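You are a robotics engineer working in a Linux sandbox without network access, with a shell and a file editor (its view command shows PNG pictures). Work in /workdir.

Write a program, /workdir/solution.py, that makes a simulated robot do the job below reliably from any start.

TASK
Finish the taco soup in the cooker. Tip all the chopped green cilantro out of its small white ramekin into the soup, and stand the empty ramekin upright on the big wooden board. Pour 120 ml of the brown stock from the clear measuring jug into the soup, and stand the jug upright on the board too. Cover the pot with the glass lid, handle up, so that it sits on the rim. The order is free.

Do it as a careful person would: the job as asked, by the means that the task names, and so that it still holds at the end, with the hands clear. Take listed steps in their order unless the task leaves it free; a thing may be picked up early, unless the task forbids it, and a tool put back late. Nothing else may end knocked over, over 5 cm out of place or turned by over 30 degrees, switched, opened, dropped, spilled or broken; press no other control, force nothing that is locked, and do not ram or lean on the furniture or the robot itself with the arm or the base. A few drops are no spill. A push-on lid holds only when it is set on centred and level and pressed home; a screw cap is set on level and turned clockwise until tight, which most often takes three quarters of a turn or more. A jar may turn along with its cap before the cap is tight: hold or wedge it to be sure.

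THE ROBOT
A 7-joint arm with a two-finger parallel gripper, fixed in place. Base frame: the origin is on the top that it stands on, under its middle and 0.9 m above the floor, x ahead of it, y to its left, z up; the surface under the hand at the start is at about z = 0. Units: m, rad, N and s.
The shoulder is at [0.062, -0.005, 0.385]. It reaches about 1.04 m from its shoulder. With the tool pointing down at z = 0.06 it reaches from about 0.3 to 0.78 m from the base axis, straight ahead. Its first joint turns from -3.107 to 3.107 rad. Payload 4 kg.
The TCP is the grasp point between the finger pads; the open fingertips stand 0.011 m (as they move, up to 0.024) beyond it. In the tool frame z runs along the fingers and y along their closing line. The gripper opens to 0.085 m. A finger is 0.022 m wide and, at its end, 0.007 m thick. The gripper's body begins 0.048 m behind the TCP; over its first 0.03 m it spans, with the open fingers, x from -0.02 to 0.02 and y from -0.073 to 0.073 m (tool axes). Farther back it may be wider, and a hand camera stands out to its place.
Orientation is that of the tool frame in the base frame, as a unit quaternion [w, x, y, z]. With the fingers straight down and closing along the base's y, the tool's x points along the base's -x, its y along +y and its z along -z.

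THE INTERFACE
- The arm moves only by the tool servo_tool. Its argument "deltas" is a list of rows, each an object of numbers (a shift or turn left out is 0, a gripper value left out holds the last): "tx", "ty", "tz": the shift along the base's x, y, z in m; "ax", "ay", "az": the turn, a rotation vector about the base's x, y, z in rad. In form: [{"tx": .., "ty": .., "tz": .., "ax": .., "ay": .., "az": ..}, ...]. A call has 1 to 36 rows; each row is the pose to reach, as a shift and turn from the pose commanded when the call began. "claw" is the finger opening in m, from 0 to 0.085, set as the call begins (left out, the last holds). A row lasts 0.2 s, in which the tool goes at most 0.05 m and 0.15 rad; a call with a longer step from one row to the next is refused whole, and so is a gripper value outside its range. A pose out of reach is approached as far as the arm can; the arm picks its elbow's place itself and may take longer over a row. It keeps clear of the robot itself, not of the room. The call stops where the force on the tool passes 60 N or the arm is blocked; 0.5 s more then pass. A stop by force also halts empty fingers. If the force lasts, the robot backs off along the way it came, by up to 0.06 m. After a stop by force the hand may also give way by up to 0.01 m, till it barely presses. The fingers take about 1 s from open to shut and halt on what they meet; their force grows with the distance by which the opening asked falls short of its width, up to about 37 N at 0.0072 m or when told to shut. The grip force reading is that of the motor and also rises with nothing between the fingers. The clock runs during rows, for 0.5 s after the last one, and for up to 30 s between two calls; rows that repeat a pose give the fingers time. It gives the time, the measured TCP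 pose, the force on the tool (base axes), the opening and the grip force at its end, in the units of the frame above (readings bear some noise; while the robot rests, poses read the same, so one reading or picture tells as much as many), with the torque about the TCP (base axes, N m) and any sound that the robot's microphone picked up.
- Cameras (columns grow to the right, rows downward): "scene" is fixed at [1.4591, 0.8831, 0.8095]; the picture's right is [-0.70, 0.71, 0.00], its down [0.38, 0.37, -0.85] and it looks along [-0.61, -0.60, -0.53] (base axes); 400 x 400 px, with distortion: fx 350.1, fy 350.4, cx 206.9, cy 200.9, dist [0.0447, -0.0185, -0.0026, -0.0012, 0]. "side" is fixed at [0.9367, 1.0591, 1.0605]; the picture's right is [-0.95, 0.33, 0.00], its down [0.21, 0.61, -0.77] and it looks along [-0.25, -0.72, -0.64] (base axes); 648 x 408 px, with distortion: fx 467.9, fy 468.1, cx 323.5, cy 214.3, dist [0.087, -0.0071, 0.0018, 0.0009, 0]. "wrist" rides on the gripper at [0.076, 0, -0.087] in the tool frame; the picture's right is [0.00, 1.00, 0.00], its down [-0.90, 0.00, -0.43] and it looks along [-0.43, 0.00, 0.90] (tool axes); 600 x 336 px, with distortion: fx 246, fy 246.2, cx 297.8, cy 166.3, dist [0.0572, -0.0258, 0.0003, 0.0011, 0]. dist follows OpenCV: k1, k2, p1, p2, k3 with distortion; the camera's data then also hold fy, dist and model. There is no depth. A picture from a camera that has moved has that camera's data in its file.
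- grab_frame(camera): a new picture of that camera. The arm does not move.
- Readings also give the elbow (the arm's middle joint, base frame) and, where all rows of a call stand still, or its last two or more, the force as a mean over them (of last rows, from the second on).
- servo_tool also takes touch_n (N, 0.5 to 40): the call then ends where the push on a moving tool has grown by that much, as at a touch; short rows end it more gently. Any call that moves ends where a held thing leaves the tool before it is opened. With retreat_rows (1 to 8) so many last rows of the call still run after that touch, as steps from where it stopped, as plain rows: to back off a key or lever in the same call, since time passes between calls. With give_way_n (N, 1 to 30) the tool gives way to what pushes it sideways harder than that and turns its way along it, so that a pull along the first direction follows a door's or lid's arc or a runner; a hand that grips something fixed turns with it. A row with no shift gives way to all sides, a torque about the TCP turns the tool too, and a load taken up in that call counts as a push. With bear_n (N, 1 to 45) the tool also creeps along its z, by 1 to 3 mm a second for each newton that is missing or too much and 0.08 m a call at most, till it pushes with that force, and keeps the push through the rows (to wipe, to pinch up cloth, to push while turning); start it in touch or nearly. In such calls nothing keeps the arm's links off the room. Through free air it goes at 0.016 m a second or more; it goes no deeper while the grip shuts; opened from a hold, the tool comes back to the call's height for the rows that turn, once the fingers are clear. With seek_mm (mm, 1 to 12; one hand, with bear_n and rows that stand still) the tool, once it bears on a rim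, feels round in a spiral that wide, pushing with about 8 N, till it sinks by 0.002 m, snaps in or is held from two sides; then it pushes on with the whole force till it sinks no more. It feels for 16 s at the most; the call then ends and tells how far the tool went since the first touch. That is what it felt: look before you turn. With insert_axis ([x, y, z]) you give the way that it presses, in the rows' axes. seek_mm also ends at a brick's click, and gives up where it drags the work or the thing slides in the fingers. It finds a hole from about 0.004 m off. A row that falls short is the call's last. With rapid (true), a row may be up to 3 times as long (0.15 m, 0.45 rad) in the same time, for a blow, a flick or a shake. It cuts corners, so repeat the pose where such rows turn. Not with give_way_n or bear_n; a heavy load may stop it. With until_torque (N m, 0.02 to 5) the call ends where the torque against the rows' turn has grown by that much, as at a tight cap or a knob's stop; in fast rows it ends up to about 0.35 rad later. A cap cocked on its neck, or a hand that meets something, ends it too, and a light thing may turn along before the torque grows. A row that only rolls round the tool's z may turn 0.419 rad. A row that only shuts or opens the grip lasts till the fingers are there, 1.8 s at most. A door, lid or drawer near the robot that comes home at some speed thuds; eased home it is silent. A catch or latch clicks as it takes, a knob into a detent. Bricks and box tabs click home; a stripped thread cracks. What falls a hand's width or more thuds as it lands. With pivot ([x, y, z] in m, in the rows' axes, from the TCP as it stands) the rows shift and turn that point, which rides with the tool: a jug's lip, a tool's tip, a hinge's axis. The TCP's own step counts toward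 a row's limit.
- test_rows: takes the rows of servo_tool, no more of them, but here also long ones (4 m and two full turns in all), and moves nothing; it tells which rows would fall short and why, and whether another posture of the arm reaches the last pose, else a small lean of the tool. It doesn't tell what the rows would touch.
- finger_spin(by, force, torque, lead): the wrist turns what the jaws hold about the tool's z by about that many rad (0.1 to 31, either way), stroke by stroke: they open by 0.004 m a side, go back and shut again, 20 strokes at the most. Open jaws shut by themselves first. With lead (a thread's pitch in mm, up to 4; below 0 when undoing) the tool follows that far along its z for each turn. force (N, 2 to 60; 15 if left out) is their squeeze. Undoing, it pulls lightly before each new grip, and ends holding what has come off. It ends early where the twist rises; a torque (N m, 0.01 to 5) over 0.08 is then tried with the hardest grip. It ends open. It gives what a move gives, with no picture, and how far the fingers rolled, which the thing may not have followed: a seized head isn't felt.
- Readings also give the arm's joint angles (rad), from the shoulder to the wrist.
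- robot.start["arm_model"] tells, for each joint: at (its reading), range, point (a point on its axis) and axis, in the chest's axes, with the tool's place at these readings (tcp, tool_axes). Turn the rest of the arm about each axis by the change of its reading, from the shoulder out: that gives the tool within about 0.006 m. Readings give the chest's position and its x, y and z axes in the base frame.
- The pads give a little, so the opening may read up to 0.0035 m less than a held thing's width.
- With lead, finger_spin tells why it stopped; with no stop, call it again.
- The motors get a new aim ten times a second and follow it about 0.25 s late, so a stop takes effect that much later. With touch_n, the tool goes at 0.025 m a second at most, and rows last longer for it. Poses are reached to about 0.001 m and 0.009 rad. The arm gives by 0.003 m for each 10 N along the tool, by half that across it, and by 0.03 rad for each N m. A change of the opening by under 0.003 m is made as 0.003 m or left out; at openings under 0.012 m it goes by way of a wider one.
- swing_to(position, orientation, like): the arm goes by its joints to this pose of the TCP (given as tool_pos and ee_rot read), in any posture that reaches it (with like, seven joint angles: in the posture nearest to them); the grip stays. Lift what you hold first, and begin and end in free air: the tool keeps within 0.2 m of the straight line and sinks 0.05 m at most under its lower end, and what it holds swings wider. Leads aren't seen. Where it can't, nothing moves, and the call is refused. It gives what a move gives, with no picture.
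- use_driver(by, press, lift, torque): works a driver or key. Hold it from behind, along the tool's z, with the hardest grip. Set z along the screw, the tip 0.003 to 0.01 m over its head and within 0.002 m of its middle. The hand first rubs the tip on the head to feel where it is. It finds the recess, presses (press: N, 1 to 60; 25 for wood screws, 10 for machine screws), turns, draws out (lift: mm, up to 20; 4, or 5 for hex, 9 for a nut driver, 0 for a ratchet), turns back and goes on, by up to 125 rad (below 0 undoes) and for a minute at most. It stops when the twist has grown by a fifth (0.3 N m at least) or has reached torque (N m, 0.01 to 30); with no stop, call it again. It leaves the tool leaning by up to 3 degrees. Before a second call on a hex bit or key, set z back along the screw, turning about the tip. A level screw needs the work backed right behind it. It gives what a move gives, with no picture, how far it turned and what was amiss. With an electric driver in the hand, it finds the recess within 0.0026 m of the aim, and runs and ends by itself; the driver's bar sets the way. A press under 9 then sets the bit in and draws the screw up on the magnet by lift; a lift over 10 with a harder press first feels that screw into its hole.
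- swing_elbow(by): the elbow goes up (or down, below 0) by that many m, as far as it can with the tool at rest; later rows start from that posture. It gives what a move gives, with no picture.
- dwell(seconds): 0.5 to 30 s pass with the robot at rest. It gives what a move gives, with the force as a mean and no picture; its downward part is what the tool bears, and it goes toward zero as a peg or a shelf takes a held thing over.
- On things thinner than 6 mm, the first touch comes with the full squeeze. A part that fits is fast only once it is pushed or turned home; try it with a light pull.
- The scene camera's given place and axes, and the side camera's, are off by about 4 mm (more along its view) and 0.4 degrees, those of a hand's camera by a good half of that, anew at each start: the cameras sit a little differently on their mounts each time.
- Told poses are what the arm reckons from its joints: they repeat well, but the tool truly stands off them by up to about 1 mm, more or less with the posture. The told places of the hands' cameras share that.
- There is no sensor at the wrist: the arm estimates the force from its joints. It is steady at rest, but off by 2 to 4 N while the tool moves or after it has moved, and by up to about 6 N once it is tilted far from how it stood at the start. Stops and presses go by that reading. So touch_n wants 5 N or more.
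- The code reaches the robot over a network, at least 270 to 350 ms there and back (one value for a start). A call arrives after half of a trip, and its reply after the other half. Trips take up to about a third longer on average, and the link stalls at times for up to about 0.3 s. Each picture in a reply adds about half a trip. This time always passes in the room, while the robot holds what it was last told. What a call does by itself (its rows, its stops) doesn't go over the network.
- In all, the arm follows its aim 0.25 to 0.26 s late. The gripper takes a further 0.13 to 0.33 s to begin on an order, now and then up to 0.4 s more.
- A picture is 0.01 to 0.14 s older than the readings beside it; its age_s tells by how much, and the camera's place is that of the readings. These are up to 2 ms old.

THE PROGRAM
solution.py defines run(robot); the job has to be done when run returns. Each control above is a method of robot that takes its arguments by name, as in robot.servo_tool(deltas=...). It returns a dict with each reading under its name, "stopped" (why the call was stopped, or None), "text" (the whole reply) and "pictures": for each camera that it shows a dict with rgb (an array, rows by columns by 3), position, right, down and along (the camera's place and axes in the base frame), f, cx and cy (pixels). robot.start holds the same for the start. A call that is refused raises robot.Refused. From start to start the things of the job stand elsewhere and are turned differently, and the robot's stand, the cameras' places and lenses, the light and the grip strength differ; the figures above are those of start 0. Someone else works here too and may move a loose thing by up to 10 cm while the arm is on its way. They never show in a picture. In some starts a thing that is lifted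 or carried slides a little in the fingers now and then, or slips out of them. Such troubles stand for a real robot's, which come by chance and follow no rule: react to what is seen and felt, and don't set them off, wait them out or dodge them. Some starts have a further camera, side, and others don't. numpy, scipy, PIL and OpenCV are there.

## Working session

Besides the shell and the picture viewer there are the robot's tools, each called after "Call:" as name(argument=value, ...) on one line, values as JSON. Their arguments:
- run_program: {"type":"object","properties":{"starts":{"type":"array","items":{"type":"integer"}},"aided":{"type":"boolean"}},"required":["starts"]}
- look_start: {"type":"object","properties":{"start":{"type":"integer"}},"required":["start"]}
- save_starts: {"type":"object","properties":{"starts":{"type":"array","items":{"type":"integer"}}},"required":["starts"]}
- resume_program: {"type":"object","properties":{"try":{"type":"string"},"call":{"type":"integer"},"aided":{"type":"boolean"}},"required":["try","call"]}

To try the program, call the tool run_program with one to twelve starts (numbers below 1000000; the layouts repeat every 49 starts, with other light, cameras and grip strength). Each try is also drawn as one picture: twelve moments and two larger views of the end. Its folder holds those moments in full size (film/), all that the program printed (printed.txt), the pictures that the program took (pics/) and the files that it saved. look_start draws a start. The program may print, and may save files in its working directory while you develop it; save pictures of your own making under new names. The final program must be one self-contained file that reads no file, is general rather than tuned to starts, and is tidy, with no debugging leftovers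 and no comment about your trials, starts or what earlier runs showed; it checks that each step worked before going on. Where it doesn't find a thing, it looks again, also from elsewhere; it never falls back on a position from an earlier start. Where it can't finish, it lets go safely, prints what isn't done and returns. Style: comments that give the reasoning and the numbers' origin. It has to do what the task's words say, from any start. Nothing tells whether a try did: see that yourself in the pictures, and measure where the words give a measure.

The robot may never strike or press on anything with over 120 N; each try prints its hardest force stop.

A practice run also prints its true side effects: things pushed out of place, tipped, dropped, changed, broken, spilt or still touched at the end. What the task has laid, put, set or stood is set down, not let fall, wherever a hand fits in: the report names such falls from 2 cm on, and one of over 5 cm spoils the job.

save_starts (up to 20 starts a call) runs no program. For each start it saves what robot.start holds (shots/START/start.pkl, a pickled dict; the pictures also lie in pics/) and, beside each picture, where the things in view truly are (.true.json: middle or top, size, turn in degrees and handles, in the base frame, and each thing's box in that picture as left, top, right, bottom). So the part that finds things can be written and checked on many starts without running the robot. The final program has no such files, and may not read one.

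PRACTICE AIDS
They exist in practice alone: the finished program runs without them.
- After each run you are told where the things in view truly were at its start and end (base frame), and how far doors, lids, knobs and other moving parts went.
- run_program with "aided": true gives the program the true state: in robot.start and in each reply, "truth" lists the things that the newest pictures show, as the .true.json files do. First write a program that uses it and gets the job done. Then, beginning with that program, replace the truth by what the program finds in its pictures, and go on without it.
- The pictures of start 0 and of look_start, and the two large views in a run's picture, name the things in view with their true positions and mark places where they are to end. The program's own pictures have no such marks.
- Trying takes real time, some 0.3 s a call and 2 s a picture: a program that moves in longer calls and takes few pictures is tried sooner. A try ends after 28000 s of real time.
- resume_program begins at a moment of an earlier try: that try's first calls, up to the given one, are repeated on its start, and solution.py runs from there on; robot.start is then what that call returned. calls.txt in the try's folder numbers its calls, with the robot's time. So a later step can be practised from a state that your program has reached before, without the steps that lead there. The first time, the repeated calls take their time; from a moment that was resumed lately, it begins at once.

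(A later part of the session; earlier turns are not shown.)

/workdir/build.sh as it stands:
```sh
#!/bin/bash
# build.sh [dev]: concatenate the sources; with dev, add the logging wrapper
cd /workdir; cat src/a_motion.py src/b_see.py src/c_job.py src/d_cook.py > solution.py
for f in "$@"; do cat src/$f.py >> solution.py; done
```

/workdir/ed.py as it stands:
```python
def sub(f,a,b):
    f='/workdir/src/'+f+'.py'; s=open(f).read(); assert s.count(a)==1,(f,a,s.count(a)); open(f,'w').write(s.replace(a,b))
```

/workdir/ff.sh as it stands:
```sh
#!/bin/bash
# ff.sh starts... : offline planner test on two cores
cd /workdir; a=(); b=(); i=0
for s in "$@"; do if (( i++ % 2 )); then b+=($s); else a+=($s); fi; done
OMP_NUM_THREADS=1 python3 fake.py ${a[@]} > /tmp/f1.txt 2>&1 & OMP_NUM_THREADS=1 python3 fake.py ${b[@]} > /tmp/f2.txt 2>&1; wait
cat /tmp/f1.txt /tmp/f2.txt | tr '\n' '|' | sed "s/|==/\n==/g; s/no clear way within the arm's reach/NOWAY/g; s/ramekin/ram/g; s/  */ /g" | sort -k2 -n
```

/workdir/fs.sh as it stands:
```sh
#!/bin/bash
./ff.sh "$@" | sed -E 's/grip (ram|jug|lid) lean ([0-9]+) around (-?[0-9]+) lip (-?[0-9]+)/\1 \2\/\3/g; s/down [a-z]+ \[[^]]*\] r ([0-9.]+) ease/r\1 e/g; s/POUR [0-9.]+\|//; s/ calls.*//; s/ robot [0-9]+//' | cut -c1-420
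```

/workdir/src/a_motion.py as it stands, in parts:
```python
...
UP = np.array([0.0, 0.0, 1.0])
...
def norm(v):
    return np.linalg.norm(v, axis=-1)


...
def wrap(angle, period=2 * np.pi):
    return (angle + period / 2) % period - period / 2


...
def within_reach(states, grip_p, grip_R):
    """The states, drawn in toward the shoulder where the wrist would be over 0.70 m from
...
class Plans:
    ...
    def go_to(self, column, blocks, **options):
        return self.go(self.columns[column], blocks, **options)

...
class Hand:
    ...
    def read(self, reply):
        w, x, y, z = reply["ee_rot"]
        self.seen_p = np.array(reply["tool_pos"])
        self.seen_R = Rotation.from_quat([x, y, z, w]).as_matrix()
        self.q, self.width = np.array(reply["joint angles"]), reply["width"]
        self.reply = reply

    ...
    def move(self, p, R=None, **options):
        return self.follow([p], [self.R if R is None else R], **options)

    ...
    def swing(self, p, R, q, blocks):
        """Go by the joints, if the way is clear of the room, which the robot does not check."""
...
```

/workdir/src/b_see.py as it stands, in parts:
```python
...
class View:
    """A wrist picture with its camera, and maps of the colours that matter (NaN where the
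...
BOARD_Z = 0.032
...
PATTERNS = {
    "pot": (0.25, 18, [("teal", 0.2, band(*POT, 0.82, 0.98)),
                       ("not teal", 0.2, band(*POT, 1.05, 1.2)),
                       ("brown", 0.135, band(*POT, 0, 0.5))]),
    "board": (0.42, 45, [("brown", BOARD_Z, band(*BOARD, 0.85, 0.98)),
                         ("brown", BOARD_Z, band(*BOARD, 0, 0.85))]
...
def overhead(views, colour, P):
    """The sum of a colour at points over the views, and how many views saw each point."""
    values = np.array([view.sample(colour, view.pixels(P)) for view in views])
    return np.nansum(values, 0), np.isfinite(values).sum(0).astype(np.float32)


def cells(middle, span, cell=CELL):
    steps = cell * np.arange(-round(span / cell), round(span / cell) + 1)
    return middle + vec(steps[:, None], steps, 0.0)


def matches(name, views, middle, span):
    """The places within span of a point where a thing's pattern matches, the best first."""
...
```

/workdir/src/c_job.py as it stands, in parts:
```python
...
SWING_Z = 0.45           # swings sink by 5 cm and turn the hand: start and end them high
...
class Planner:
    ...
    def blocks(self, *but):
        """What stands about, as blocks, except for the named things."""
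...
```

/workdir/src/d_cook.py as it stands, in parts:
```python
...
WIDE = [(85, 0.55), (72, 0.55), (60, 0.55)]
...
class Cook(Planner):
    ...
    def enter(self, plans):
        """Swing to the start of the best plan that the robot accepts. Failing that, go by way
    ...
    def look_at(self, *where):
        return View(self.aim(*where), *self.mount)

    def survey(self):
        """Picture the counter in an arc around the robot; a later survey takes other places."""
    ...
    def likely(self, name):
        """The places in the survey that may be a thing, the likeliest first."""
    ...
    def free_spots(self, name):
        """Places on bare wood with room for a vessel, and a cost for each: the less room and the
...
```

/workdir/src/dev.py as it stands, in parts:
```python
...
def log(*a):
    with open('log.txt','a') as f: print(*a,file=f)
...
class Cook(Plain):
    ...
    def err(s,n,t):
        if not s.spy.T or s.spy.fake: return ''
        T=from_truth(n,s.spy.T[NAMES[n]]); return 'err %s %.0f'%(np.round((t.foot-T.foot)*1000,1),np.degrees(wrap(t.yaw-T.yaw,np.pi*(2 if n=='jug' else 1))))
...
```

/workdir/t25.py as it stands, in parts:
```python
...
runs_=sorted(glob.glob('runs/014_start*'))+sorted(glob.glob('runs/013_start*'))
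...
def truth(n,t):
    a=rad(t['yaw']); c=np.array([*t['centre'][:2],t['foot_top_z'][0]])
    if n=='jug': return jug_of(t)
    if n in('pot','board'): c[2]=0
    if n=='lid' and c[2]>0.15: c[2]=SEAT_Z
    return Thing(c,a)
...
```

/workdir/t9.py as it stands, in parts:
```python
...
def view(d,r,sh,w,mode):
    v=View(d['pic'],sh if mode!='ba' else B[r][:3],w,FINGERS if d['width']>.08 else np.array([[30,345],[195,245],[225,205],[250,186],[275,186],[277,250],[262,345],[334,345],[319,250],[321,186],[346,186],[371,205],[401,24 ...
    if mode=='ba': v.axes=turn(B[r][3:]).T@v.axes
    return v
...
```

```bash
cd /workdir && python3 - <<'E'
from ed import sub
sub('d_cook','''        """Take the empty hand up to where it may swing."""
        hand = self.hand
        if hand.p[2] < SWING_Z - 0.01:
            hand.move(within_reach(np.r_[hand.p[:2], SWING_Z, 0, 0], np.zeros(3), hand.R)[:3])
''','''        """Take the empty hand up to where it may swing; most of the way there will do."""
        hand = self.hand
        try:
            if hand.p[2] < SWING_Z - 0.01:
                hand.move(within_reach(np.r_[hand.p[:2], SWING_Z, 0, 0], np.zeros(3), hand.R)[:3])
        except Trouble:
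            if hand.p[2] < SWING_Z - 0.1:
                raise
''')
sub('d_cook','''        plan = self.enter(plans.go_to("view", self.blocks(), loaded=False))
''','''        for column in ("view", "high"):
            plans = plans.go_to(column, self.blocks(), loaded=False)
        plan = self.enter(plans)
''')
sub('d_cook','''        if plan.view[0, 2] != plan.high[0, 2] or norm((plan.view - plan.high)[0, :2]):''','''        if not np.allclose(plan.view, plan.high):''')
E
./build.sh dev; ./fs.sh 21 20 
cat > t26.py <<'E'
from t25 import *
import sys,time
exec(open('src/c_job.py').read()); exec(open('src/d_cook.py').read())
for run in runs_[int(sys.argv[1])::2]:
    M,mount,S=survey(run); c=Cook.__new__(Cook); c.things={}; c.overview=[View(m['pic'],*mount) for m in S]; o=run[5:].ljust(12)+str(len(S)); t0=time.time()
    for n in ("pot", "board", "ramekin", "jug", "lid"):
        T=truth(n,S[0]['truth'][n]); L=c.likely(n); c.things[n]=t=L[0]
        o+=' | %s %s %3.0f'%(n[:3],[int(norm((t.foot-T.foot)[:2])*1000) for t in L],np.degrees(wrap(t.yaw-T.yaw,np.pi)) if PATTERNS[n][1]>1 else 0)
    print(o,'%.0fs'%(time.time()-t0))
E
(OMP_NUM_THREADS=1 python3 t26.py 0 & OMP_NUM_THREADS=1 python3 t26.py 1; wait)
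```

```text
== 20||ram 52/127|r0.83 e 1.00|jug 30/-178|r0.89 e 1.00|lid 1/-112|r0.57 e 0.92| cpu 10.9 worst 0.40
== 21||ram 52/-157|r0.60 e 0.98|jug 22/178|r0.56 e 1.00|lid 20/-173|r0.78 e 0.96| cpu 9.7 worst 0.26
014_start1  5 | pot [7, 332, 296, 112]   0 | boa [2, 121, 241, 653]   1 | ram [3]   0 | jug [0, 296, 951, 989]   0 | lid [3, 1245, 826, 841]   0 9s
014_start14 5 | pot [9, 331, 328, 300]   0 | boa [3, 117, 123]   1 | ram [6]   0 | jug [3, 989, 932, 281]   0 | lid [6, 1314, 868, 932]   6 9s
014_start2  5 | pot [5, 323, 318, 117]   0 | boa [10, 110, 1477, 129]   1 | ram [2]   0 | jug [7, 822, 824, 271]   0 | lid [5, 873, 939, 719]  -1 9s
014_start21 5 | pot [7, 330, 112, 329]   0 | boa [2, 236, 656, 119]   1 | ram [7]   0 | jug [5, 872, 265, 908]   0 | lid [6, 1207, 870, 606]   4 9s
014_start3  5 | pot [3, 330, 328, 117]   0 | boa [2, 120, 653, 241]   1 | ram [4]   0 | jug [1, 896, 309, 948]   0 | lid [3, 1344, 902, 924]   3 9s
014_start7  5 | pot [3, 329, 316, 324]   0 | boa [2, 121]   1 | ram [1]   0 | jug [945, 5, 1069, 312]   0 | lid [3, 718, 1441, 935]   2 9s
013_start24 4 | pot [3, 319, 322, 288]   0 | boa [38, 1389, 158, 93]  13 | ram [2]   0 | jug [3, 862, 289, 1632]   0 | lid [4, 884, 1333, 932]  -2 9s
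013_start26 4 | pot [10, 329, 110, 340]   0 | boa [3, 965, 123, 937]  -1 | ram [5]   0 | jug [4, 1047, 671, 761]   0 | lid [5, 1225, 850, 558]   1 9s
013_start32 4 | pot [7, 333, 112, 306]   0 | boa [2, 175, 144, 276]   1 | ram [7]   0 | jug [7, 272, 753, 886]   0 | lid [5, 1232, 857, 557]   1 9s
013_start8  4 | pot [3, 329, 118, 298]   0 | boa [4, 124, 116]   1 | ram [2]   0 | jug [9, 990, 333, 234]   0 | lid [2, 1323, 891, 575]   1 10s
014_start0  5 | pot [2, 324, 322, 122]   0 | boa [6, 115, 1475, 132]   1 | ram [2]   0 | jug [7, 828, 259, 246]   0 | lid [5, 933, 1007, 782]  -1 9s
014_start10 5 | pot [9, 330, 112, 298]   0 | boa [3, 132, 117, 246]   1 | ram [3]   0 | jug [9, 371, 1019, 982]   0 | lid [6, 1265, 860, 871]   1 9s
014_start17 5 | pot [3, 329, 329, 295]   0 | boa [2, 656, 121, 123]   1 | ram [5]   0 | jug [8, 240, 894, 769]   0 | lid [6, 1322, 864, 890]   3 9s
014_start20 5 | pot [3, 324, 322, 117]   0 | boa [1, 130, 1477]   1 | ram [3]   0 | jug [6, 778, 272, 317]   0 | lid [4, 838, 697, 900]   3 9s
014_start25 5 | pot [0, 323, 325, 120]   5 | boa [2, 794, 123, 779]   2 | ram [2]   0 | jug [1, 915, 1160, 303]   0 | lid [2, 1375, 888, 1333]   1 9s
014_start5  5 | pot [3, 330, 328, 317]   0 | boa [3, 118]   1 | ram [1]   0 | jug [1, 984, 1005, 337]   0 | lid [6, 1340, 873, 942]  -2 9s
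013_start0  4 | pot [2, 322, 322, 288]   0 | boa [48, 1396, 149, 89]  17 | ram [2]   0 | jug [6, 831, 259, 782]   0 | lid [944, 31, 1415, 996]  14 9s
013_start25 4 | pot [7, 328, 306, 339]   5 | boa [2, 632]   2 | ram [2]   0 | jug [1, 905, 300, 1123]   0 | lid [2, 1372, 886, 589]   1 9s
013_start3  4 | pot [3, 329, 118, 295]   0 | boa [2, 121, 119]   1 | ram [2]   0 | jug [1, 901, 315, 996]   0 | lid [6, 1348, 918, 592]   3 9s
013_start41 4 | pot [3, 316, 317, 117]   0 | boa [36, 155, 1396, 90]  13 | ram [1]   0 | jug [3, 835, 252, 1606]   0 | lid [3, 888, 1328, 744]  -3 10s
```

```bash
cd /workdir && python3 - <<'E'
from ed import sub
sub('d_cook','''        board = self.things["board"]
        view = self.look_at(board.foot, WIDE)
        P = cells(board.foot + BOARD_Z * UP, 0.38)
        total, seen = overhead(self.overview + [view], "brown", P)
''','''        board = self.things["board"]
        view = self.look_at(board.foot, WIDE)
        views = self.overview + [view]
        board = self.things["board"] = next(matches("board", views, board.foot, 0.12), board)
        P = cells(board.foot + BOARD_Z * UP, 0.38)
        total, seen = overhead(views, "brown", P)
''')
sub('d_cook','''        yield self.things[name]
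        yield from self.likely(name)
        self.survey()''','''        last = self.things[name]
        yield last
        yield from (thing for thing in self.likely(name) if norm(thing.foot - last.foot) > 0.03)
        self.survey()''')
sub('dev',"return super().free_spots(n)","r=super().free_spots(n); s.spy.fake or log('board',s.err('board',s.things['board']),len(r[0])); return r")
E
./build.sh dev; ./fs.sh 0 1
```

```text
== 0||ram 52/127|r0.83 e 0.87|DRAW jug|jug 42/-91|jug 22/-178|r0.90 e 0.98|lid 1/-53|r0.57 e 0.92| cpu 13.2 worst 0.36
== 1||ram 52/-157|r0.56 e 0.91|jug 22/178|r0.55 e 0.95|DRAW lid|lid 32/-22|lid 20/22|r0.78 e 1.00| cpu 12.0 worst 0.24
```

Call:
run_program(starts=[98,99,100,103,113,118,122,123,124,127,130,141], aided=true)

```text
start 98: the program ran to its end; ended at 1126 s after 627 calls; force stops 0; side effects: none; picture: runs/015_start98/film.png
truly, at the start (base frame, m): cilantro ramekin middle [0.588, 0.103, 0.023], turned 140.0 degrees; cooker pot middle [0.55, -0.15, 0.14], turned 180.0 degrees; wooden board middle [1.027, -0.044, 0.016], turned -177.0 degrees; measuring jug middle [0.902, 0.358, 0.073], turned 66.0 degrees; glass lid middle [0.051, 0.385, 0.04], turned 1.0 degrees; cooker pot rim top [0.55, -0.15, 0.193], turned 180.0 degrees
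truly, at the end (base frame, m): cilantro ramekin middle [0.786, 0.108, 0.055], turned 175.0 degrees; cooker pot middle [0.55, -0.15, 0.14], turned 180.0 degrees; wooden board middle [1.027, -0.044, 0.016], turned -177.0 degrees; measuring jug middle [0.908, -0.012, 0.105], turned 39.0 degrees; glass lid middle [0.051, 0.385, 0.04], turned 1.0 degrees; cooker pot rim top [0.55, -0.15, 0.193], turned 180.0 degrees
truly, parts that move: cooker dial turns from 0 (shut) to 180 (open) degrees: 180 at the start, 180 to 180 on the way, 180 at the end; cilantro stem turns from -100 (shut) to 100 (open) degrees: -2 at the start, -2 to -2 on the way, -2 at the end; thermometer needle turns from -115 (shut) to 115 (open) degrees: -1 at the start, -5.1 to -1 on the way, -5.1 at the end; cilantro stem tip turns from -100 (shut) to 100 (open) degrees: -0.3 at the start, -0.9 to -0.3 on the way, -0.4 at the end; cilantro stem tip turns from -100 (shut) to 100 (open) degrees: -0.9 at the start, -0.9 to -0.9 on the way, -0.9 at the end; cilantro stem tip turns from -100 (shut) to 100 (open) degrees: -0.3 at the start, -0.3 to -0.3 on the way, -0.3 at the end
cover_pot: the arm finds no way to the starting posture
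cover_pot: the arm finds no way to the starting posture
cover_pot: the arm finds no way to the starting posture
cover_pot: the arm finds no way to the starting posture
cover_pot: the arm finds no way to the starting posture
cover_pot: the arm finds no way to the starting posture
cover_pot: the arm finds no way to the starting posture
cover_pot: the arm finds no way to the starting posture
Not done: the lid seated on the pot

start 99: the program ran to its end; ended at 452 s after 165 calls; force stops 0; side effects: none; picture: runs/015_start99/film.png
truly, at the start (base frame, m): cilantro ramekin middle [0.769, 0.263, 0.023], turned 20.0 degrees; cooker pot middle [0.6, 0.5, 0.14], turned 0.0 degrees; wooden board middle [0.123, 0.393, 0.016], turned 3.0 degrees; measuring jug middle [0.533, -0.038, 0.073], turned -124.0 degrees; glass lid middle [0.9, 0.02, 0.04], turned 0.0 degrees; cooker pot rim top [0.6, 0.5, 0.193], turned 0.0 degrees; cooker dial middle [0.567, 0.319, 0.082], turned to 180.0 degrees (shut 0.0, open 180.0)
truly, at the end (base frame, m): cilantro ramekin middle [0.113, 0.535, 0.055], turned 111.0 degrees; cooker pot middle [0.6, 0.5, 0.14], turned 0.0 degrees; wooden board middle [0.123, 0.393, 0.016], turned 3.0 degrees; measuring jug middle [0.252, 0.494, 0.105], turned -124.0 degrees; glass lid middle [0.6, 0.502, 0.233], turned 0.0 degrees; cooker pot rim top [0.6, 0.5, 0.193], turned 0.0 degrees; multi-cooker middle [0.602, 0.498, 0.097], turned 0.0 degrees; cooker dial middle [0.567, 0.319, 0.082], turned to 180.0 degrees (shut 0.0, open 180.0)
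truly, parts that move: cooker dial turns from 0 (shut) to 180 (open) degrees: 180 at the start, 180 to 180 on the way, 180 at the end; thermometer needle turns from -115 (shut) to 115 (open) degrees: -1 at the start, -10.6 to -1 on the way, -10.6 at the end; cilantro stem turns from -100 (shut) to 100 (open) degrees: -0.3 at the start, -0.6 to -0.3 on the way, -0.6 at the end; cilantro stem tip turns from -100 (shut) to 100 (open) degrees: -0.3 at the start, -0.5 to -0.3 on the way, -0.5 at the end; cilantro stem tip turns from -100 (shut) to 100 (open) degrees: -0.5 at the start, -0.5 to -0.5 on the way, -0.5 at the end; cilantro stem turns from -100 (shut) to 100 (open) degrees: -0.6 at the start, -0.6 to -0.6 on the way, -0.6 at the end; cilantro stem tip turns from -100 (shut) to 100 (open) degrees: -0 at the start, -0 to -0 on the way, -0 at the end; cilantro stem turns from -100 (shut) to 100 (open) degrees: 0.2 at the start, 0.2 to 0.2 on the way, 0.2 at the end

start 100: the program ran to its end; ended at 682 s after 244 calls; force stops 0; side effects: none; picture: runs/015_start100/film.png
truly, at the start (base frame, m): cilantro ramekin middle [0.619, 0.123, 0.023], turned 95.0 degrees; cooker pot middle [0.55, -0.15, 0.14], turned 180.0 degrees; wooden board middle [1.027, -0.044, 0.016], turned -177.0 degrees; measuring jug middle [0.875, 0.362, 0.073], turned -49.0 degrees; glass lid middle [0.112, 0.347, 0.04], turned 166.0 degrees; cooker pot rim top [0.55, -0.15, 0.193], turned 180.0 degrees
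truly, at the end (base frame, m): cilantro ramekin middle [0.818, 0.08, 0.058], turned 129.0 degrees; cooker pot middle [0.55, -0.15, 0.14], turned 180.0 degrees; wooden board middle [1.027, -0.044, 0.016], turned -177.0 degrees; measuring jug middle [0.908, -0.047, 0.105], turned 11.0 degrees; glass lid middle [0.551, -0.15, 0.233], turned 180.0 degrees; cooker pot rim top [0.55, -0.15, 0.193], turned 180.0 degrees; multi-cooker middle [0.548, -0.148, 0.097], turned 180.0 degrees; cooker dial middle [0.583, 0.031, 0.082], turned to 180.0 degrees (shut 0.0, open 180.0)
truly, parts that move: cooker dial turns from 0 (shut) to 180 (open) degrees: 180 at the start, 180 to 180 on the way, 180 at the end; cilantro stem tip turns from -100 (shut) to 100 (open) degrees: -0.9 at the start, -0.9 to -0.3 on the way, -0.3 at the end; cilantro stem turns from -100 (shut) to 100 (open) degrees: -2 at the start, -2 to -2 on the way, -2 at the end; thermometer needle turns from -115 (shut) to 115 (open) degrees: -1 at the start, -7.9 to -1 on the way, -7.9 at the end; cilantro stem tip turns from -100 (shut) to 100 (open) degrees: -0.9 at the start, -0.9 to -0.9 on the way, -0.9 at the end; cilantro stem tip turns from -100 (shut) to 100 (open) degrees: -0.3 at the start, -0.3 to -0.3 on the way, -0.3 at the end; top right island unit drawer slides from 0 (shut) to 475 (open) mm: 0 at the start, 0 to 0 on the way, 0 at the end; second right island unit drawer slides from 0 (shut) to 475 (open) mm: 0 at the start, 0 to 0 on the way, 0 at the end

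start 103: the program ran to its end; ended at 806 s after 277 calls; force stops 0; side effects: pepper scrap was pushed out of place; picture: runs/015_start103/film.png
truly, at the start (base frame, m): cilantro ramekin middle [0.582, 0.189, 0.023], turned 80.0 degrees; cooker pot middle [0.55, 0.5, 0.14], turned 0.0 degrees; wooden board middle [0.073, 0.393, 0.016], turned 3.0 degrees; measuring jug middle [0.541, -0.054, 0.073], turned -13.0 degrees; glass lid middle [0.943, 0.002, 0.04], turned 24.0 degrees; cooker pot rim top [0.55, 0.5, 0.193], turned 0.0 degrees
truly, at the end (base frame, m): cilantro ramekin middle [0.222, 0.519, 0.055], turned 141.0 degrees; cooker pot middle [0.55, 0.5, 0.14], turned 0.0 degrees; wooden board middle [0.073, 0.393, 0.016], turned 3.0 degrees; measuring jug middle [0.079, 0.543, 0.105], turned 49.0 degrees; glass lid middle [0.551, 0.5, 0.233], turned 0.0 degrees; cooker pot rim top [0.55, 0.5, 0.193], turned 0.0 degrees; multi-cooker middle [0.552, 0.498, 0.097], turned 0.0 degrees; cooker dial middle [0.517, 0.319, 0.082], turned to 180.0 degrees (shut 0.0, open 180.0)
truly, parts that move: cooker dial turns from 0 (shut) to 180 (open) degrees: 180 at the start, 180 to 180 on the way, 180 at the end; cilantro stem turns from -100 (shut) to 100 (open) degrees: -0.3 at the start, -0.6 to 0.2 on the way, 0.2 at the end; thermometer needle turns from -115 (shut) to 115 (open) degrees: -1.6 at the start, -1.9 to -1.6 on the way, -1.9 at the end; dial turns from 0 (shut) to 355 (open) degrees: 0 at the start, 0 to 0 on the way, 0 at the end; cilantro stem tip turns from -100 (shut) to 100 (open) degrees: -0.5 at the start, -0.5 to -0 on the way, -0 at the end; cilantro stem turns from -100 (shut) to 100 (open) degrees: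 -0.6 at the start, -0.6 to -0.6 on the way, -0.6 at the end; cilantro stem turns from -100 (shut) to 100 (open) degrees: 0.2 at the start, 0.2 to 0.2 on the way, 0.2 at the end; cilantro stem tip turns from -100 (shut) to 100 (open) degrees: -0.5 at the start, -0.5 to -0.5 on the way, -0.5 at the end

start 113: the program ran to its end; ended at 1252 s after 446 calls; force stops 0; side effects: pot lid was dropped, not set down; picture: runs/015_start113/film.png
truly, at the start (base frame, m): cilantro ramekin middle [0.603, 0.174, 0.023], turned -87.0 degrees; cooker pot middle [0.65, 0.5, 0.14], turned 0.0 degrees; wooden board middle [0.173, 0.393, 0.016], turned 3.0 degrees; measuring jug middle [0.464, -0.062, 0.073], turned 114.0 degrees; glass lid middle [0.974, 0.011, 0.04], turned 4.0 degrees; cooker pot rim top [0.65, 0.5, 0.193], turned 0.0 degrees
truly, at the end (base frame, m): cilantro ramekin middle [0.277, 0.509, 0.055], turned -119.0 degrees; cooker pot middle [0.65, 0.5, 0.14], turned 0.0 degrees; wooden board middle [0.173, 0.393, 0.016], turned 3.0 degrees; measuring jug middle [0.129, 0.547, 0.105], turned 90.0 degrees; glass lid middle [0.71, 0.062, 0.042], turned 4.0 degrees; cooker pot rim top [0.65, 0.5, 0.193], turned 0.0 degrees
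truly, parts that move: thermometer needle turns from -115 (shut) to 115 (open) degrees: -0.9 at the start, -22.4 to -0.9 on the way, -22.4 at the end; cilantro stem turns from -100 (shut) to 100 (open) degrees: -0.3 at the start, -0.6 to 0.2 on the way, 0.2 at the end; cilantro stem tip turns from -100 (shut) to 100 (open) degrees: -0.2 at the start, -0.9 to -0.2 on the way, -0.5 at the end; cooker dial turns from 0 (shut) to 180 (open) degrees: 180 at the start, 180 to 180 on the way, 180 at the end; cilantro stem tip turns from -100 (shut) to 100 (open) degrees: -0.5 at the start, -0.5 to -0.5 on the way, -0.5 at the end; cilantro stem tip turns from -100 (shut) to 100 (open) degrees: -0 at the start, -0 to -0 on the way, -0 at the end; cilantro stem turns from -100 (shut) to 100 (open) degrees: -0.6 at the start, -0.6 to -0.6 on the way, -0.6 at the end; cilantro stem turns from -100 (shut) to 100 (open) degrees: 0.2 at the start, 0.2 to 0.2 on the way, 0.2 at the end
cover_pot: the lid is no longer where it was
cover_pot: the arm fell short (stopped in row 7: the held thing left the tool; the commanded pose is now the measured one)
cover_pot: the arm fell short (out of reach)
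cover_pot: the arm fell short (out of reach)
cover_pot: the arm fell short (out of reach)
cover_pot: the arm fell short (out of reach)
cover_pot: the arm fell short (out of reach)
Not done: the lid seated on the pot

start 118: the program ran to its end; ended at 666 s after 236 calls; force stops 0; side effects: none; picture: runs/015_start118/film.png
truly, at the start (base frame, m): cilantro ramekin middle [0.638, 0.152, 0.023], turned -130.0 degrees; cooker pot middle [0.55, -0.15, 0.14], turned -180.0 degrees; wooden board middle [1.027, -0.043, 0.016], turned -177.0 degrees; measuring jug middle [0.778, 0.39, 0.073], turned -160.0 degrees; glass lid middle [0.193, 0.341, 0.04], turned -85.0 degrees; cooker pot rim top [0.55, -0.15, 0.193], turned -180.0 degrees
truly, at the end (base frame, m): cilantro ramekin middle [0.787, 0.095, 0.055], turned -97.0 degrees; cooker pot middle [0.55, -0.15, 0.14], turned -180.0 degrees; wooden board middle [1.027, -0.043, 0.016], turned -177.0 degrees; measuring jug middle [0.885, -0.053, 0.106], turned 169.0 degrees; glass lid middle [0.55, -0.151, 0.233], turned -180.0 degrees; cooker pot rim top [0.55, -0.15, 0.193], turned -180.0 degrees; multi-cooker middle [0.549, -0.148, 0.097], turned -180.0 degrees; cooker dial middle [0.583, 0.031, 0.082], turned to 180.0 degrees (shut 0.0, open 180.0)
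truly, parts that move: cooker dial turns from 0 (shut) to 180 (open) degrees: 180 at the start, 180 to 180 on the way, 180 at the end; cilantro stem tip turns from -100 (shut) to 100 (open) degrees: -0.9 at the start, -0.9 to -0.3 on the way, -0.3 at the end; cilantro stem turns from -100 (shut) to 100 (open) degrees: -2 at the start, -2 to -2 on the way, -2 at the end; thermometer needle turns from -115 (shut) to 115 (open) degrees: -4.2 at the start, -5.7 to -4.2 on the way, -5.7 at the end; dial turns from 0 (shut) to 355 (open) degrees: 0 at the start, 0 to 0 on the way, 0 at the end

start 122: the program ran to its end; ended at 940 s after 328 calls; force stops 0; side effects: none; picture: runs/015_start122/film.png
truly, at the start (base frame, m): cilantro ramekin middle [0.328, 0.078, 0.023], turned -5.0 degrees; cooker pot middle [0.55, -0.15, 0.14], turned 180.0 degrees; wooden board middle [1.027, -0.044, 0.016], turned -177.0 degrees; measuring jug middle [0.908, 0.358, 0.073], turned -128.0 degrees; glass lid middle [0.141, 0.362, 0.04], turned -13.0 degrees; cooker pot rim top [0.55, -0.15, 0.193], turned 180.0 degrees
truly, at the end (base frame, m): cilantro ramekin middle [0.814, 0.073, 0.058], turned 58.0 degrees; cooker pot middle [0.55, -0.15, 0.14], turned 180.0 degrees; wooden board middle [1.027, -0.044, 0.016], turned -177.0 degrees; measuring jug middle [0.882, -0.067, 0.107], turned -130.0 degrees; glass lid middle [0.551, -0.151, 0.233], turned 0.0 degrees; cooker pot rim top [0.55, -0.15, 0.193], turned 180.0 degrees; multi-cooker middle [0.548, -0.148, 0.097], turned 180.0 degrees; cooker dial middle [0.583, 0.031, 0.082], turned to 180.0 degrees (shut 0.0, open 180.0)
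truly, parts that move: cooker dial turns from 0 (shut) to 180 (open) degrees: 180 at the start, 180 to 180 on the way, 180 at the end; cilantro stem tip turns from -100 (shut) to 100 (open) degrees: -0.9 at the start, -0.9 to -0.9 on the way, -0.9 at the end; cilantro stem turns from -100 (shut) to 100 (open) degrees: -2 at the start, -2 to -2 on the way, -2 at the end; cilantro stem tip turns from -100 (shut) to 100 (open) degrees: 0.2 at the start, 0.2 to 0.2 on the way, 0.2 at the end; thermometer needle turns from -115 (shut) to 115 (open) degrees: -1.6 at the start, -7.9 to -1.6 on the way, -7.9 at the end; cilantro stem tip turns from -100 (shut) to 100 (open) degrees: -0.3 at the start, -0.9 to -0.3 on the way, -0.3 at the end; cilantro stem tip turns from -100 (shut) to 100 (open) degrees: -0.3 at the start, -0.3 to -0.3 on the way, -0.3 at the end; top right island unit drawer slides from 0 (shut) to 475 (open) mm: 0 at the start, 0 to 0 on the way, 0 at the end

start 123: the program ran to its end; ended at 621 s after 217 calls; force stops 0; side effects: none; picture: runs/015_start123/film.png
truly, at the start (base frame, m): cilantro ramekin middle [0.53, -0.22, 0.023], turned -131.0 degrees; cooker pot middle [0.707, 0.0, 0.14], turned -45.0 degrees; wooden board middle [0.294, 0.262, 0.016], turned -42.0 degrees; measuring jug middle [0.155, -0.261, 0.073], turned -42.0 degrees; glass lid middle [0.686, -0.662, 0.04], turned -53.0 degrees; cooker pot rim top [0.707, 0.0, 0.193], turned -45.0 degrees
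truly, at the end (base frame, m): cilantro ramekin middle [0.386, 0.371, 0.055], turned -109.0 degrees; cooker pot middle [0.707, 0.0, 0.14], turned -45.0 degrees; wooden board middle [0.294, 0.262, 0.016], turned -42.0 degrees; measuring jug middle [0.487, 0.253, 0.105], turned -139.0 degrees; glass lid middle [0.709, 0.001, 0.233], turned -44.0 degrees; cooker pot rim top [0.707, 0.0, 0.193], turned -45.0 degrees; multi-cooker middle [0.707, -0.002, 0.097], turned -45.0 degrees; cooker dial middle [0.556, -0.105, 0.082], turned to 180.0 degrees (shut 0.0, open 180.0)
truly, parts that move: cooker dial turns from 0 (shut) to 180 (open) degrees: 180 at the start, 180 to 180 on the way, 180 at the end; cilantro stem tip turns from -100 (shut) to 100 (open) degrees: -0.9 at the start, -0.9 to -0 on the way, -0 at the end; cilantro stem turns from -100 (shut) to 100 (open) degrees: -2 at the start, -2 to -2 on the way, -2 at the end; thermometer needle turns from -115 (shut) to 115 (open) degrees: -0.9 at the start, -1.8 to -0.9 on the way, -1.8 at the end; cilantro stem turns from -100 (shut) to 100 (open) degrees: -0.6 at the start, -0.6 to -0.6 on the way, -0.6 at the end; cilantro stem turns from -100 (shut) to 100 (open) degrees: -1.5 at the start, -1.5 to -1.5 on the way, -1.5 at the end; cilantro stem turns from -100 (shut) to 100 (open) degrees: 0.2 at the start, 0.2 to 0.2 on the way, 0.2 at the end; cilantro stem tip turns from -100 (shut) to 100 (open) degrees: -0.5 at the start, -0.5 to -0.5 on the way, -0.5 at the end

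start 124: the program ran to its end; ended at 778 s after 286 calls; force stops 0; side effects: pepper scrap was pushed out of place; picture: runs/015_start124/film.png
truly, at the start (base frame, m): cilantro ramekin middle [0.262, -0.779, 0.023], turned 85.0 degrees; cooker pot middle [0.5, -0.6, 0.14], turned -90.0 degrees; wooden board middle [0.393, -0.123, 0.016], turned -87.0 degrees; measuring jug middle [0.0, -0.251, 0.073], turned 171.0 degrees; glass lid middle [-0.018, -0.842, 0.04], turned -1.0 degrees; cooker pot rim top [0.5, -0.6, 0.193], turned -90.0 degrees
truly, at the end (base frame, m): cilantro ramekin middle [0.536, -0.261, 0.055], turned -174.0 degrees; cooker pot middle [0.5, -0.6, 0.14], turned -90.0 degrees; wooden board middle [0.393, -0.123, 0.016], turned -87.0 degrees; measuring jug middle [0.541, -0.107, 0.105], turned 82.0 degrees; glass lid middle [0.503, -0.6, 0.233], turned 90.0 degrees; cooker pot rim top [0.5, -0.6, 0.193], turned -90.0 degrees; multi-cooker middle [0.498, -0.602, 0.097], turned -90.0 degrees; cooker dial middle [0.319, -0.567, 0.082], turned to 180.0 degrees (shut 0.0, open 180.0)
truly, parts that move: cooker dial turns from 0 (shut) to 180 (open) degrees: 180 at the start, 180 to 180 on the way, 180 at the end; cilantro stem turns from -100 (shut) to 100 (open) degrees: -2 at the start, -2 to 0.2 on the way, -0.6 at the end; thermometer needle turns from -115 (shut) to 115 (open) degrees: -1 at the start, -1.1 to -1 on the way, -1.1 at the end; cilantro stem tip turns from -100 (shut) to 100 (open) degrees: -0.3 at the start, -0.6 to -0 on the way, -0.6 at the end; cilantro stem tip turns from -100 (shut) to 100 (open) degrees: -0.6 at the start, -0.6 to -0.6 on the way, -0.6 at the end; cilantro stem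 tip turns from -100 (shut) to 100 (open) degrees: -0 at the start, -0 to -0 on the way, -0 at the end; dial turns from 0 (shut) to 355 (open) degrees: 0 at the start, 0 to 0 on the way, 0 at the end; cilantro stem tip turns from -100 (shut) to 100 (open) degrees: -0.9 at the start, -0.9 to -0.9 on the way, -0.9 at the end
cover_pot: the lid is no longer where it was

start 127: the program ran to its end; ended at 483 s after 173 calls; force stops 0; side effects: none; picture: runs/015_start127/film.png
truly, at the start (base frame, m): cilantro ramekin middle [0.402, -0.082, 0.023], turned 33.0 degrees; cooker pot middle [0.636, 0.071, 0.14], turned -45.0 degrees; wooden board middle [0.224, 0.333, 0.016], turned -42.0 degrees; measuring jug middle [0.256, -0.224, 0.073], turned 156.0 degrees; glass lid middle [0.635, -0.637, 0.04], turned 128.0 degrees; cooker pot rim top [0.636, 0.071, 0.193], turned -45.0 degrees; cooker dial middle [0.485, -0.034, 0.082], turned to 180.0 degrees (shut 0.0, open 180.0)
truly, at the end (base frame, m): cilantro ramekin middle [0.322, 0.425, 0.055], turned 30.0 degrees; cooker pot middle [0.636, 0.071, 0.14], turned -45.0 degrees; wooden board middle [0.224, 0.333, 0.016], turned -42.0 degrees; measuring jug middle [0.199, 0.531, 0.105], turned 154.0 degrees; glass lid middle [0.638, 0.072, 0.233], turned 135.0 degrees; cooker pot rim top [0.636, 0.071, 0.193], turned -45.0 degrees; multi-cooker middle [0.636, 0.068, 0.097], turned -45.0 degrees; cooker dial middle [0.485, -0.034, 0.082], turned to 180.0 degrees (shut 0.0, open 180.0)
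truly, parts that move: cooker dial turns from 0 (shut) to 180 (open) degrees: 180 at the start, 180 to 180 on the way, 180 at the end; thermometer needle turns from -115 (shut) to 115 (open) degrees: -0.9 at the start, -1.9 to -0.9 on the way, -1.9 at the end; cilantro stem tip turns from -100 (shut) to 100 (open) degrees: -0.3 at the start, -0.5 to -0.3 on the way, -0.5 at the end; dial turns from 0 (shut) to 355 (open) degrees: 0 at the start, 0 to 0 on the way, 0 at the end; cilantro stem tip turns from -100 (shut) to 100 (open) degrees: -0.5 at the start, -0.5 to -0.5 on the way, -0.5 at the end; cilantro stem tip turns from -100 (shut) to 100 (open) degrees: -0 at the start, -0 to -0 on the way, -0 at the end; cilantro stem turns from -100 (shut) to 100 (open) degrees: 0.2 at the start, -0.6 to 0.2 on the way, -0.6 at the end; cilantro stem turns from -100 (shut) to 100 (open) degrees: -0.6 at the start, -0.6 to -0.6 on the way, -0.6 at the end

start 130: the program ran to its end; ended at 820 s after 298 calls; force stops 0; side effects: pepper scrap was pushed out of place; picture: runs/015_start130/film.png
truly, at the start (base frame, m): cilantro ramekin middle [0.753, 0.225, 0.023], turned -99.0 degrees; cooker pot middle [0.7, 0.5, 0.14], turned 0.0 degrees; wooden board middle [0.223, 0.393, 0.016], turned 3.0 degrees; measuring jug middle [0.312, 0.044, 0.073], turned 15.0 degrees; glass lid middle [0.944, -0.009, 0.04], turned -91.0 degrees; cooker pot rim top [0.7, 0.5, 0.193], turned 0.0 degrees
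truly, at the end (base frame, m): cilantro ramekin middle [0.332, 0.473, 0.055], turned -66.0 degrees; cooker pot middle [0.7, 0.5, 0.14], turned 0.0 degrees; wooden board middle [0.223, 0.393, 0.016], turned 3.0 degrees; measuring jug middle [0.196, 0.513, 0.105], turned -79.0 degrees; glass lid middle [0.702, 0.501, 0.233], turned 1.0 degrees; cooker pot rim top [0.7, 0.5, 0.193], turned 0.0 degrees; multi-cooker middle [0.702, 0.498, 0.097], turned 0.0 degrees; cooker dial middle [0.667, 0.319, 0.082], turned to 180.0 degrees (shut 0.0, open 180.0)
truly, parts that move: cooker dial turns from 0 (shut) to 180 (open) degrees: 180 at the start, 180 to 180 on the way, 180 at the end; cilantro stem tip turns from -100 (shut) to 100 (open) degrees: -0.9 at the start, -0.9 to -0.3 on the way, -0.5 at the end; cilantro stem turns from -100 (shut) to 100 (open) degrees: -2 at the start, -2 to 0.2 on the way, 0.2 at the end; thermometer needle turns from -115 (shut) to 115 (open) degrees: -1 at the start, -14.3 to -1 on the way, -14.3 at the end; cilantro stem turns from -100 (shut) to 100 (open) degrees: -1.5 at the start, -1.5 to -1.5 on the way, -1.5 at the end; cilantro stem turns from -100 (shut) to 100 (open) degrees: -0.6 at the start, -0.6 to -0.6 on the way, -0.6 at the end; cilantro stem turns from -100 (shut) to 100 (open) degrees: -0.3 at the start, -0.3 to -0.3 on the way, -0.3 at the end; cilantro stem turns from -100 (shut) to 100 (open) degrees: 0.2 at the start, 0.2 to 0.2 on the way, 0.2 at the end
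cover_pot: the arm fell short (out of reach)
cover_pot: the arm fell short (out of reach)
cover_pot: the lid is no longer where it was
cover_pot: the arm fell short (out of reach)
cover_pot: the arm fell short (out of reach)
cover_pot: the arm fell short (out of reach)
Not done: the lid seated on the pot

start 141: the program ran to its end; ended at 813 s after 284 calls; force stops 0; side effects: none; picture: runs/015_start141/film.png
truly, at the start (base frame, m): cilantro ramekin middle [0.516, 0.171, 0.023], turned 105.0 degrees; cooker pot middle [0.55, -0.15, 0.14], turned -180.0 degrees; wooden board middle [1.027, -0.043, 0.016], turned -177.0 degrees; measuring jug middle [0.9, 0.331, 0.073], turned -149.0 degrees; glass lid middle [0.119, 0.32, 0.04], turned 93.0 degrees; cooker pot rim top [0.55, -0.15, 0.193], turned -180.0 degrees
truly, at the end (base frame, m): cilantro ramekin middle [0.9, -0.012, 0.055], turned 139.0 degrees; cooker pot middle [0.55, -0.15, 0.14], turned -180.0 degrees; wooden board middle [1.027, -0.043, 0.016], turned -177.0 degrees; measuring jug middle [0.799, 0.088, 0.107], turned -154.0 degrees; glass lid middle [0.551, -0.152, 0.233], turned 0.0 degrees; cooker pot rim top [0.55, -0.15, 0.193], turned -180.0 degrees; multi-cooker middle [0.549, -0.148, 0.097], turned -180.0 degrees; cooker dial middle [0.583, 0.031, 0.082], turned to 180.0 degrees (shut 0.0, open 180.0)
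truly, parts that move: cooker dial turns from 0 (shut) to 180 (open) degrees: 180 at the start, 180 to 180 on the way, 180 at the end; cilantro stem tip turns from -100 (shut) to 100 (open) degrees: -0.9 at the start, -0.9 to -0.9 on the way, -0.9 at the end; cilantro stem turns from -100 (shut) to 100 (open) degrees: -2 at the start, -2 to -2 on the way, -2 at the end; cilantro stem tip turns from -100 (shut) to 100 (open) degrees: -0.3 at the start, -0.3 to -0.3 on the way, -0.3 at the end; thermometer needle turns from -115 (shut) to 115 (open) degrees: -1 at the start, -9.7 to -1 on the way, -9.7 at the end; cilantro stem tip turns from -100 (shut) to 100 (open) degrees: -0.3 at the start, -0.9 to -0.3 on the way, -0.9 at the end; top right island unit drawer slides from 0 (shut) to 475 (open) mm: 0 at the start, 0 to 0 on the way, 0 at the end; second right island unit drawer slides from 0 (shut) to 475 (open) mm: 0 at the start, 0 to 0 on the way, 0 at the end
```

```bash
cd /workdir; for s in 98 99 100 103 113 118 122 123 124 127 130 141; do echo -n "$s: "; grep -E "cilantro_in|stock_in|MEASURE|POUR|^grip|DRAW|TROUBLE|^down" runs/015_start$s/log.txt | sed -E 's/ +cilantro_in /g/; s/ +stock_in ([0-9]+) .*/\1/; s/MEASURE /=/; s/grip (ram|jug|lid)[a-z]* lean ([0-9]+) around (-?[0-9]+) lip (-?[0-9]+).*/[\1 \2\/\3\/\4]/; s/TROUBLE.*/T!/; s/^down.*ease/e/' | tr '\n' ' '; echo; done
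```

```text
98: g3805 [ram 52/127/-90] e 0.95 g0 241 237 232 =237 DRAW jug [jug 42/-91/0] 236 226 240 =236 [jug 22/-178/90] POUR 77.1 e 0.97 130 134 147 =134 [jug 30/-178/70] POUR 77.1 e 1.00 126 130 612 =130 [jug 30/-178/70] POUR 77.1 e 1.00 122 127 514 =127 T! T! T! T! T! T! T! T! 
99: g3712 [ram 52/-157/90] e 1.00 g0 213 214 218 =214 [jug 22/178/70] POUR 79.1 e 1.00 94 92 96 =94 DRAW lid [lid 32/23/0] [lid 20/22/0] e 1.00 
100: g3782 [ram 52/127/-90] e 1.00 g37 [ram 52/127/-90] e 1.00 g38 [ram 52/127/-90] e 1.00 g41 220 216 216 =216 DRAW jug [jug 30/133/0] 216 217 237 =217 [jug 22/-178/130] POUR 78.9 e 0.92 105 105 558 =105 [lid 10/98/0] e 0.87 
103: g3684 [ram 52/157/0] e 0.81 g116 [ram 52/157/120] e 0.82 g105 [ram 52/157/-120] e 0.83 g55 260 264 261 =261 [jug 13/179/-90] POUR 75.2 e 1.00 156 155 169 =156 [jug 22/178/-50] POUR 75.2 e 1.00 147 146 145 =146 DRAW lid [lid 32/-22/0] [lid 10/22/0] e 0.96 
113: g3704 [ram 52/-157/150] e 0.97 g54 [ram 52/-157/150] e 0.96 g53 [ram 52/-157/150] e 0.95 g54 274 275 274 =274 [jug 30/178/-130] POUR 74.2 e 1.00 183 192 197 =192 [jug 30/178/-130] POUR 74.2 e 1.00 177 184 191 =184 [jug 30/178/-110] POUR 74.2 e 0.97 156 169 171 =169 DRAW lid T! DRAW lid [lid 54/-8/0] [lid 28/53/0] e 0.98 T! [lid 28/53/0] e 0.98 T! [lid 28/53/0] e 0.98 T! [lid 28/53/0] e 0.98 T! [lid 28/53/0] e 0.98 T! [lid 28/53/0] e 0.98 T! 
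118: g3719 [ram 52/127/-90] e 1.00 g210 [ram 52/127/-90] e 1.00 g159 [ram 52/127/-90] e 1.00 g116 260 256 =258 [jug 30/-178/-70] POUR 75.4 e 1.00 149 601 =375 [jug 30/-178/-70] POUR 75.4 e 0.95 153 137 =145 [lid 1/68/0] e 0.92 
122: g3719 [ram 52/127/-120] e 0.95 g64 [ram 52/127/-120] e 1.00 g58 [ram 52/127/-120] e 1.00 g72 234 257 =246 DRAW jug [jug 42/79/0] 246 237 251 =246 [jug 30/-178/-130] POUR 76.4 e 0.88 152 144 373 =152 [jug 30/-178/-130] POUR 76.4 e 1.00 143 135 607 =143 [jug 30/-178/-130] POUR 76.4 e 1.00 137 127 448 =137 [lid 1/128/0] e 0.92 
123: g3623 [ram 52/-127/90] e 1.00 g0 252 255 257 =255 [jug 13/179/50] POUR 75.6 e 0.84 148 155 142 =148 [jug 13/-179/-130] POUR 75.6 e 1.00 128 137 142 =137 DRAW lid [lid 44/-173/0] [lid 10/-142/0] e 0.96 
124: g3757 [ram 52/-157/0] e 1.00 g88 [ram 52/157/120] e 1.00 g90 [ram 52/157/120] e 1.00 g82 289 286 287 =287 [jug 22/178/110] POUR 73.3 e 1.00 178 184 191 =184 [jug 30/-178/-50] POUR 73.3 e 1.00 177 183 175 =177 DRAW lid T! DRAW lid [lid 32/-112/0] [lid 20/-143/0] e 0.99 
127: g3740 [ram 52/-127/120] e 0.68 g0 241 240 240 =240 [jug 5/180/130] POUR 76.8 e 0.93 103 121 119 =119 DRAW lid [lid 32/172/0] [lid 10/172/0] e 0.96 
130: g3860 [ram 60/-159/120] e 1.00 g0 228 230 226 =228 [jug 30/178/50] POUR 77.8 e 0.55 109 120 115 =115 DRAW lid [lid 44/-98/0] [lid 36/-158/0] e 0.61 T! [lid 36/-158/0] e 0.61 T! T! [lid 36/-158/0] e 0.62 T! [lid 36/-158/0] e 0.57 T! [lid 36/-158/0] e 0.60 T! [lid 36/-158/0] e 0.62 
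141: g3772 [ram 52/127/-90] e 0.85 g0 294 =294 DRAW jug [jug 42/119/0] 285 284 285 =285 [jug 13/179/70] POUR 72.8 e 1.00 195 207 200 =200 [jug 13/179/70] POUR 72.8 e 1.00 209 203 206 =206 [jug 13/179/70] POUR 72.8 e 0.93 203 203 187 =203 [lid 20/98/0] e 0.92 [lid 1/-142/0] e 0.92 
```

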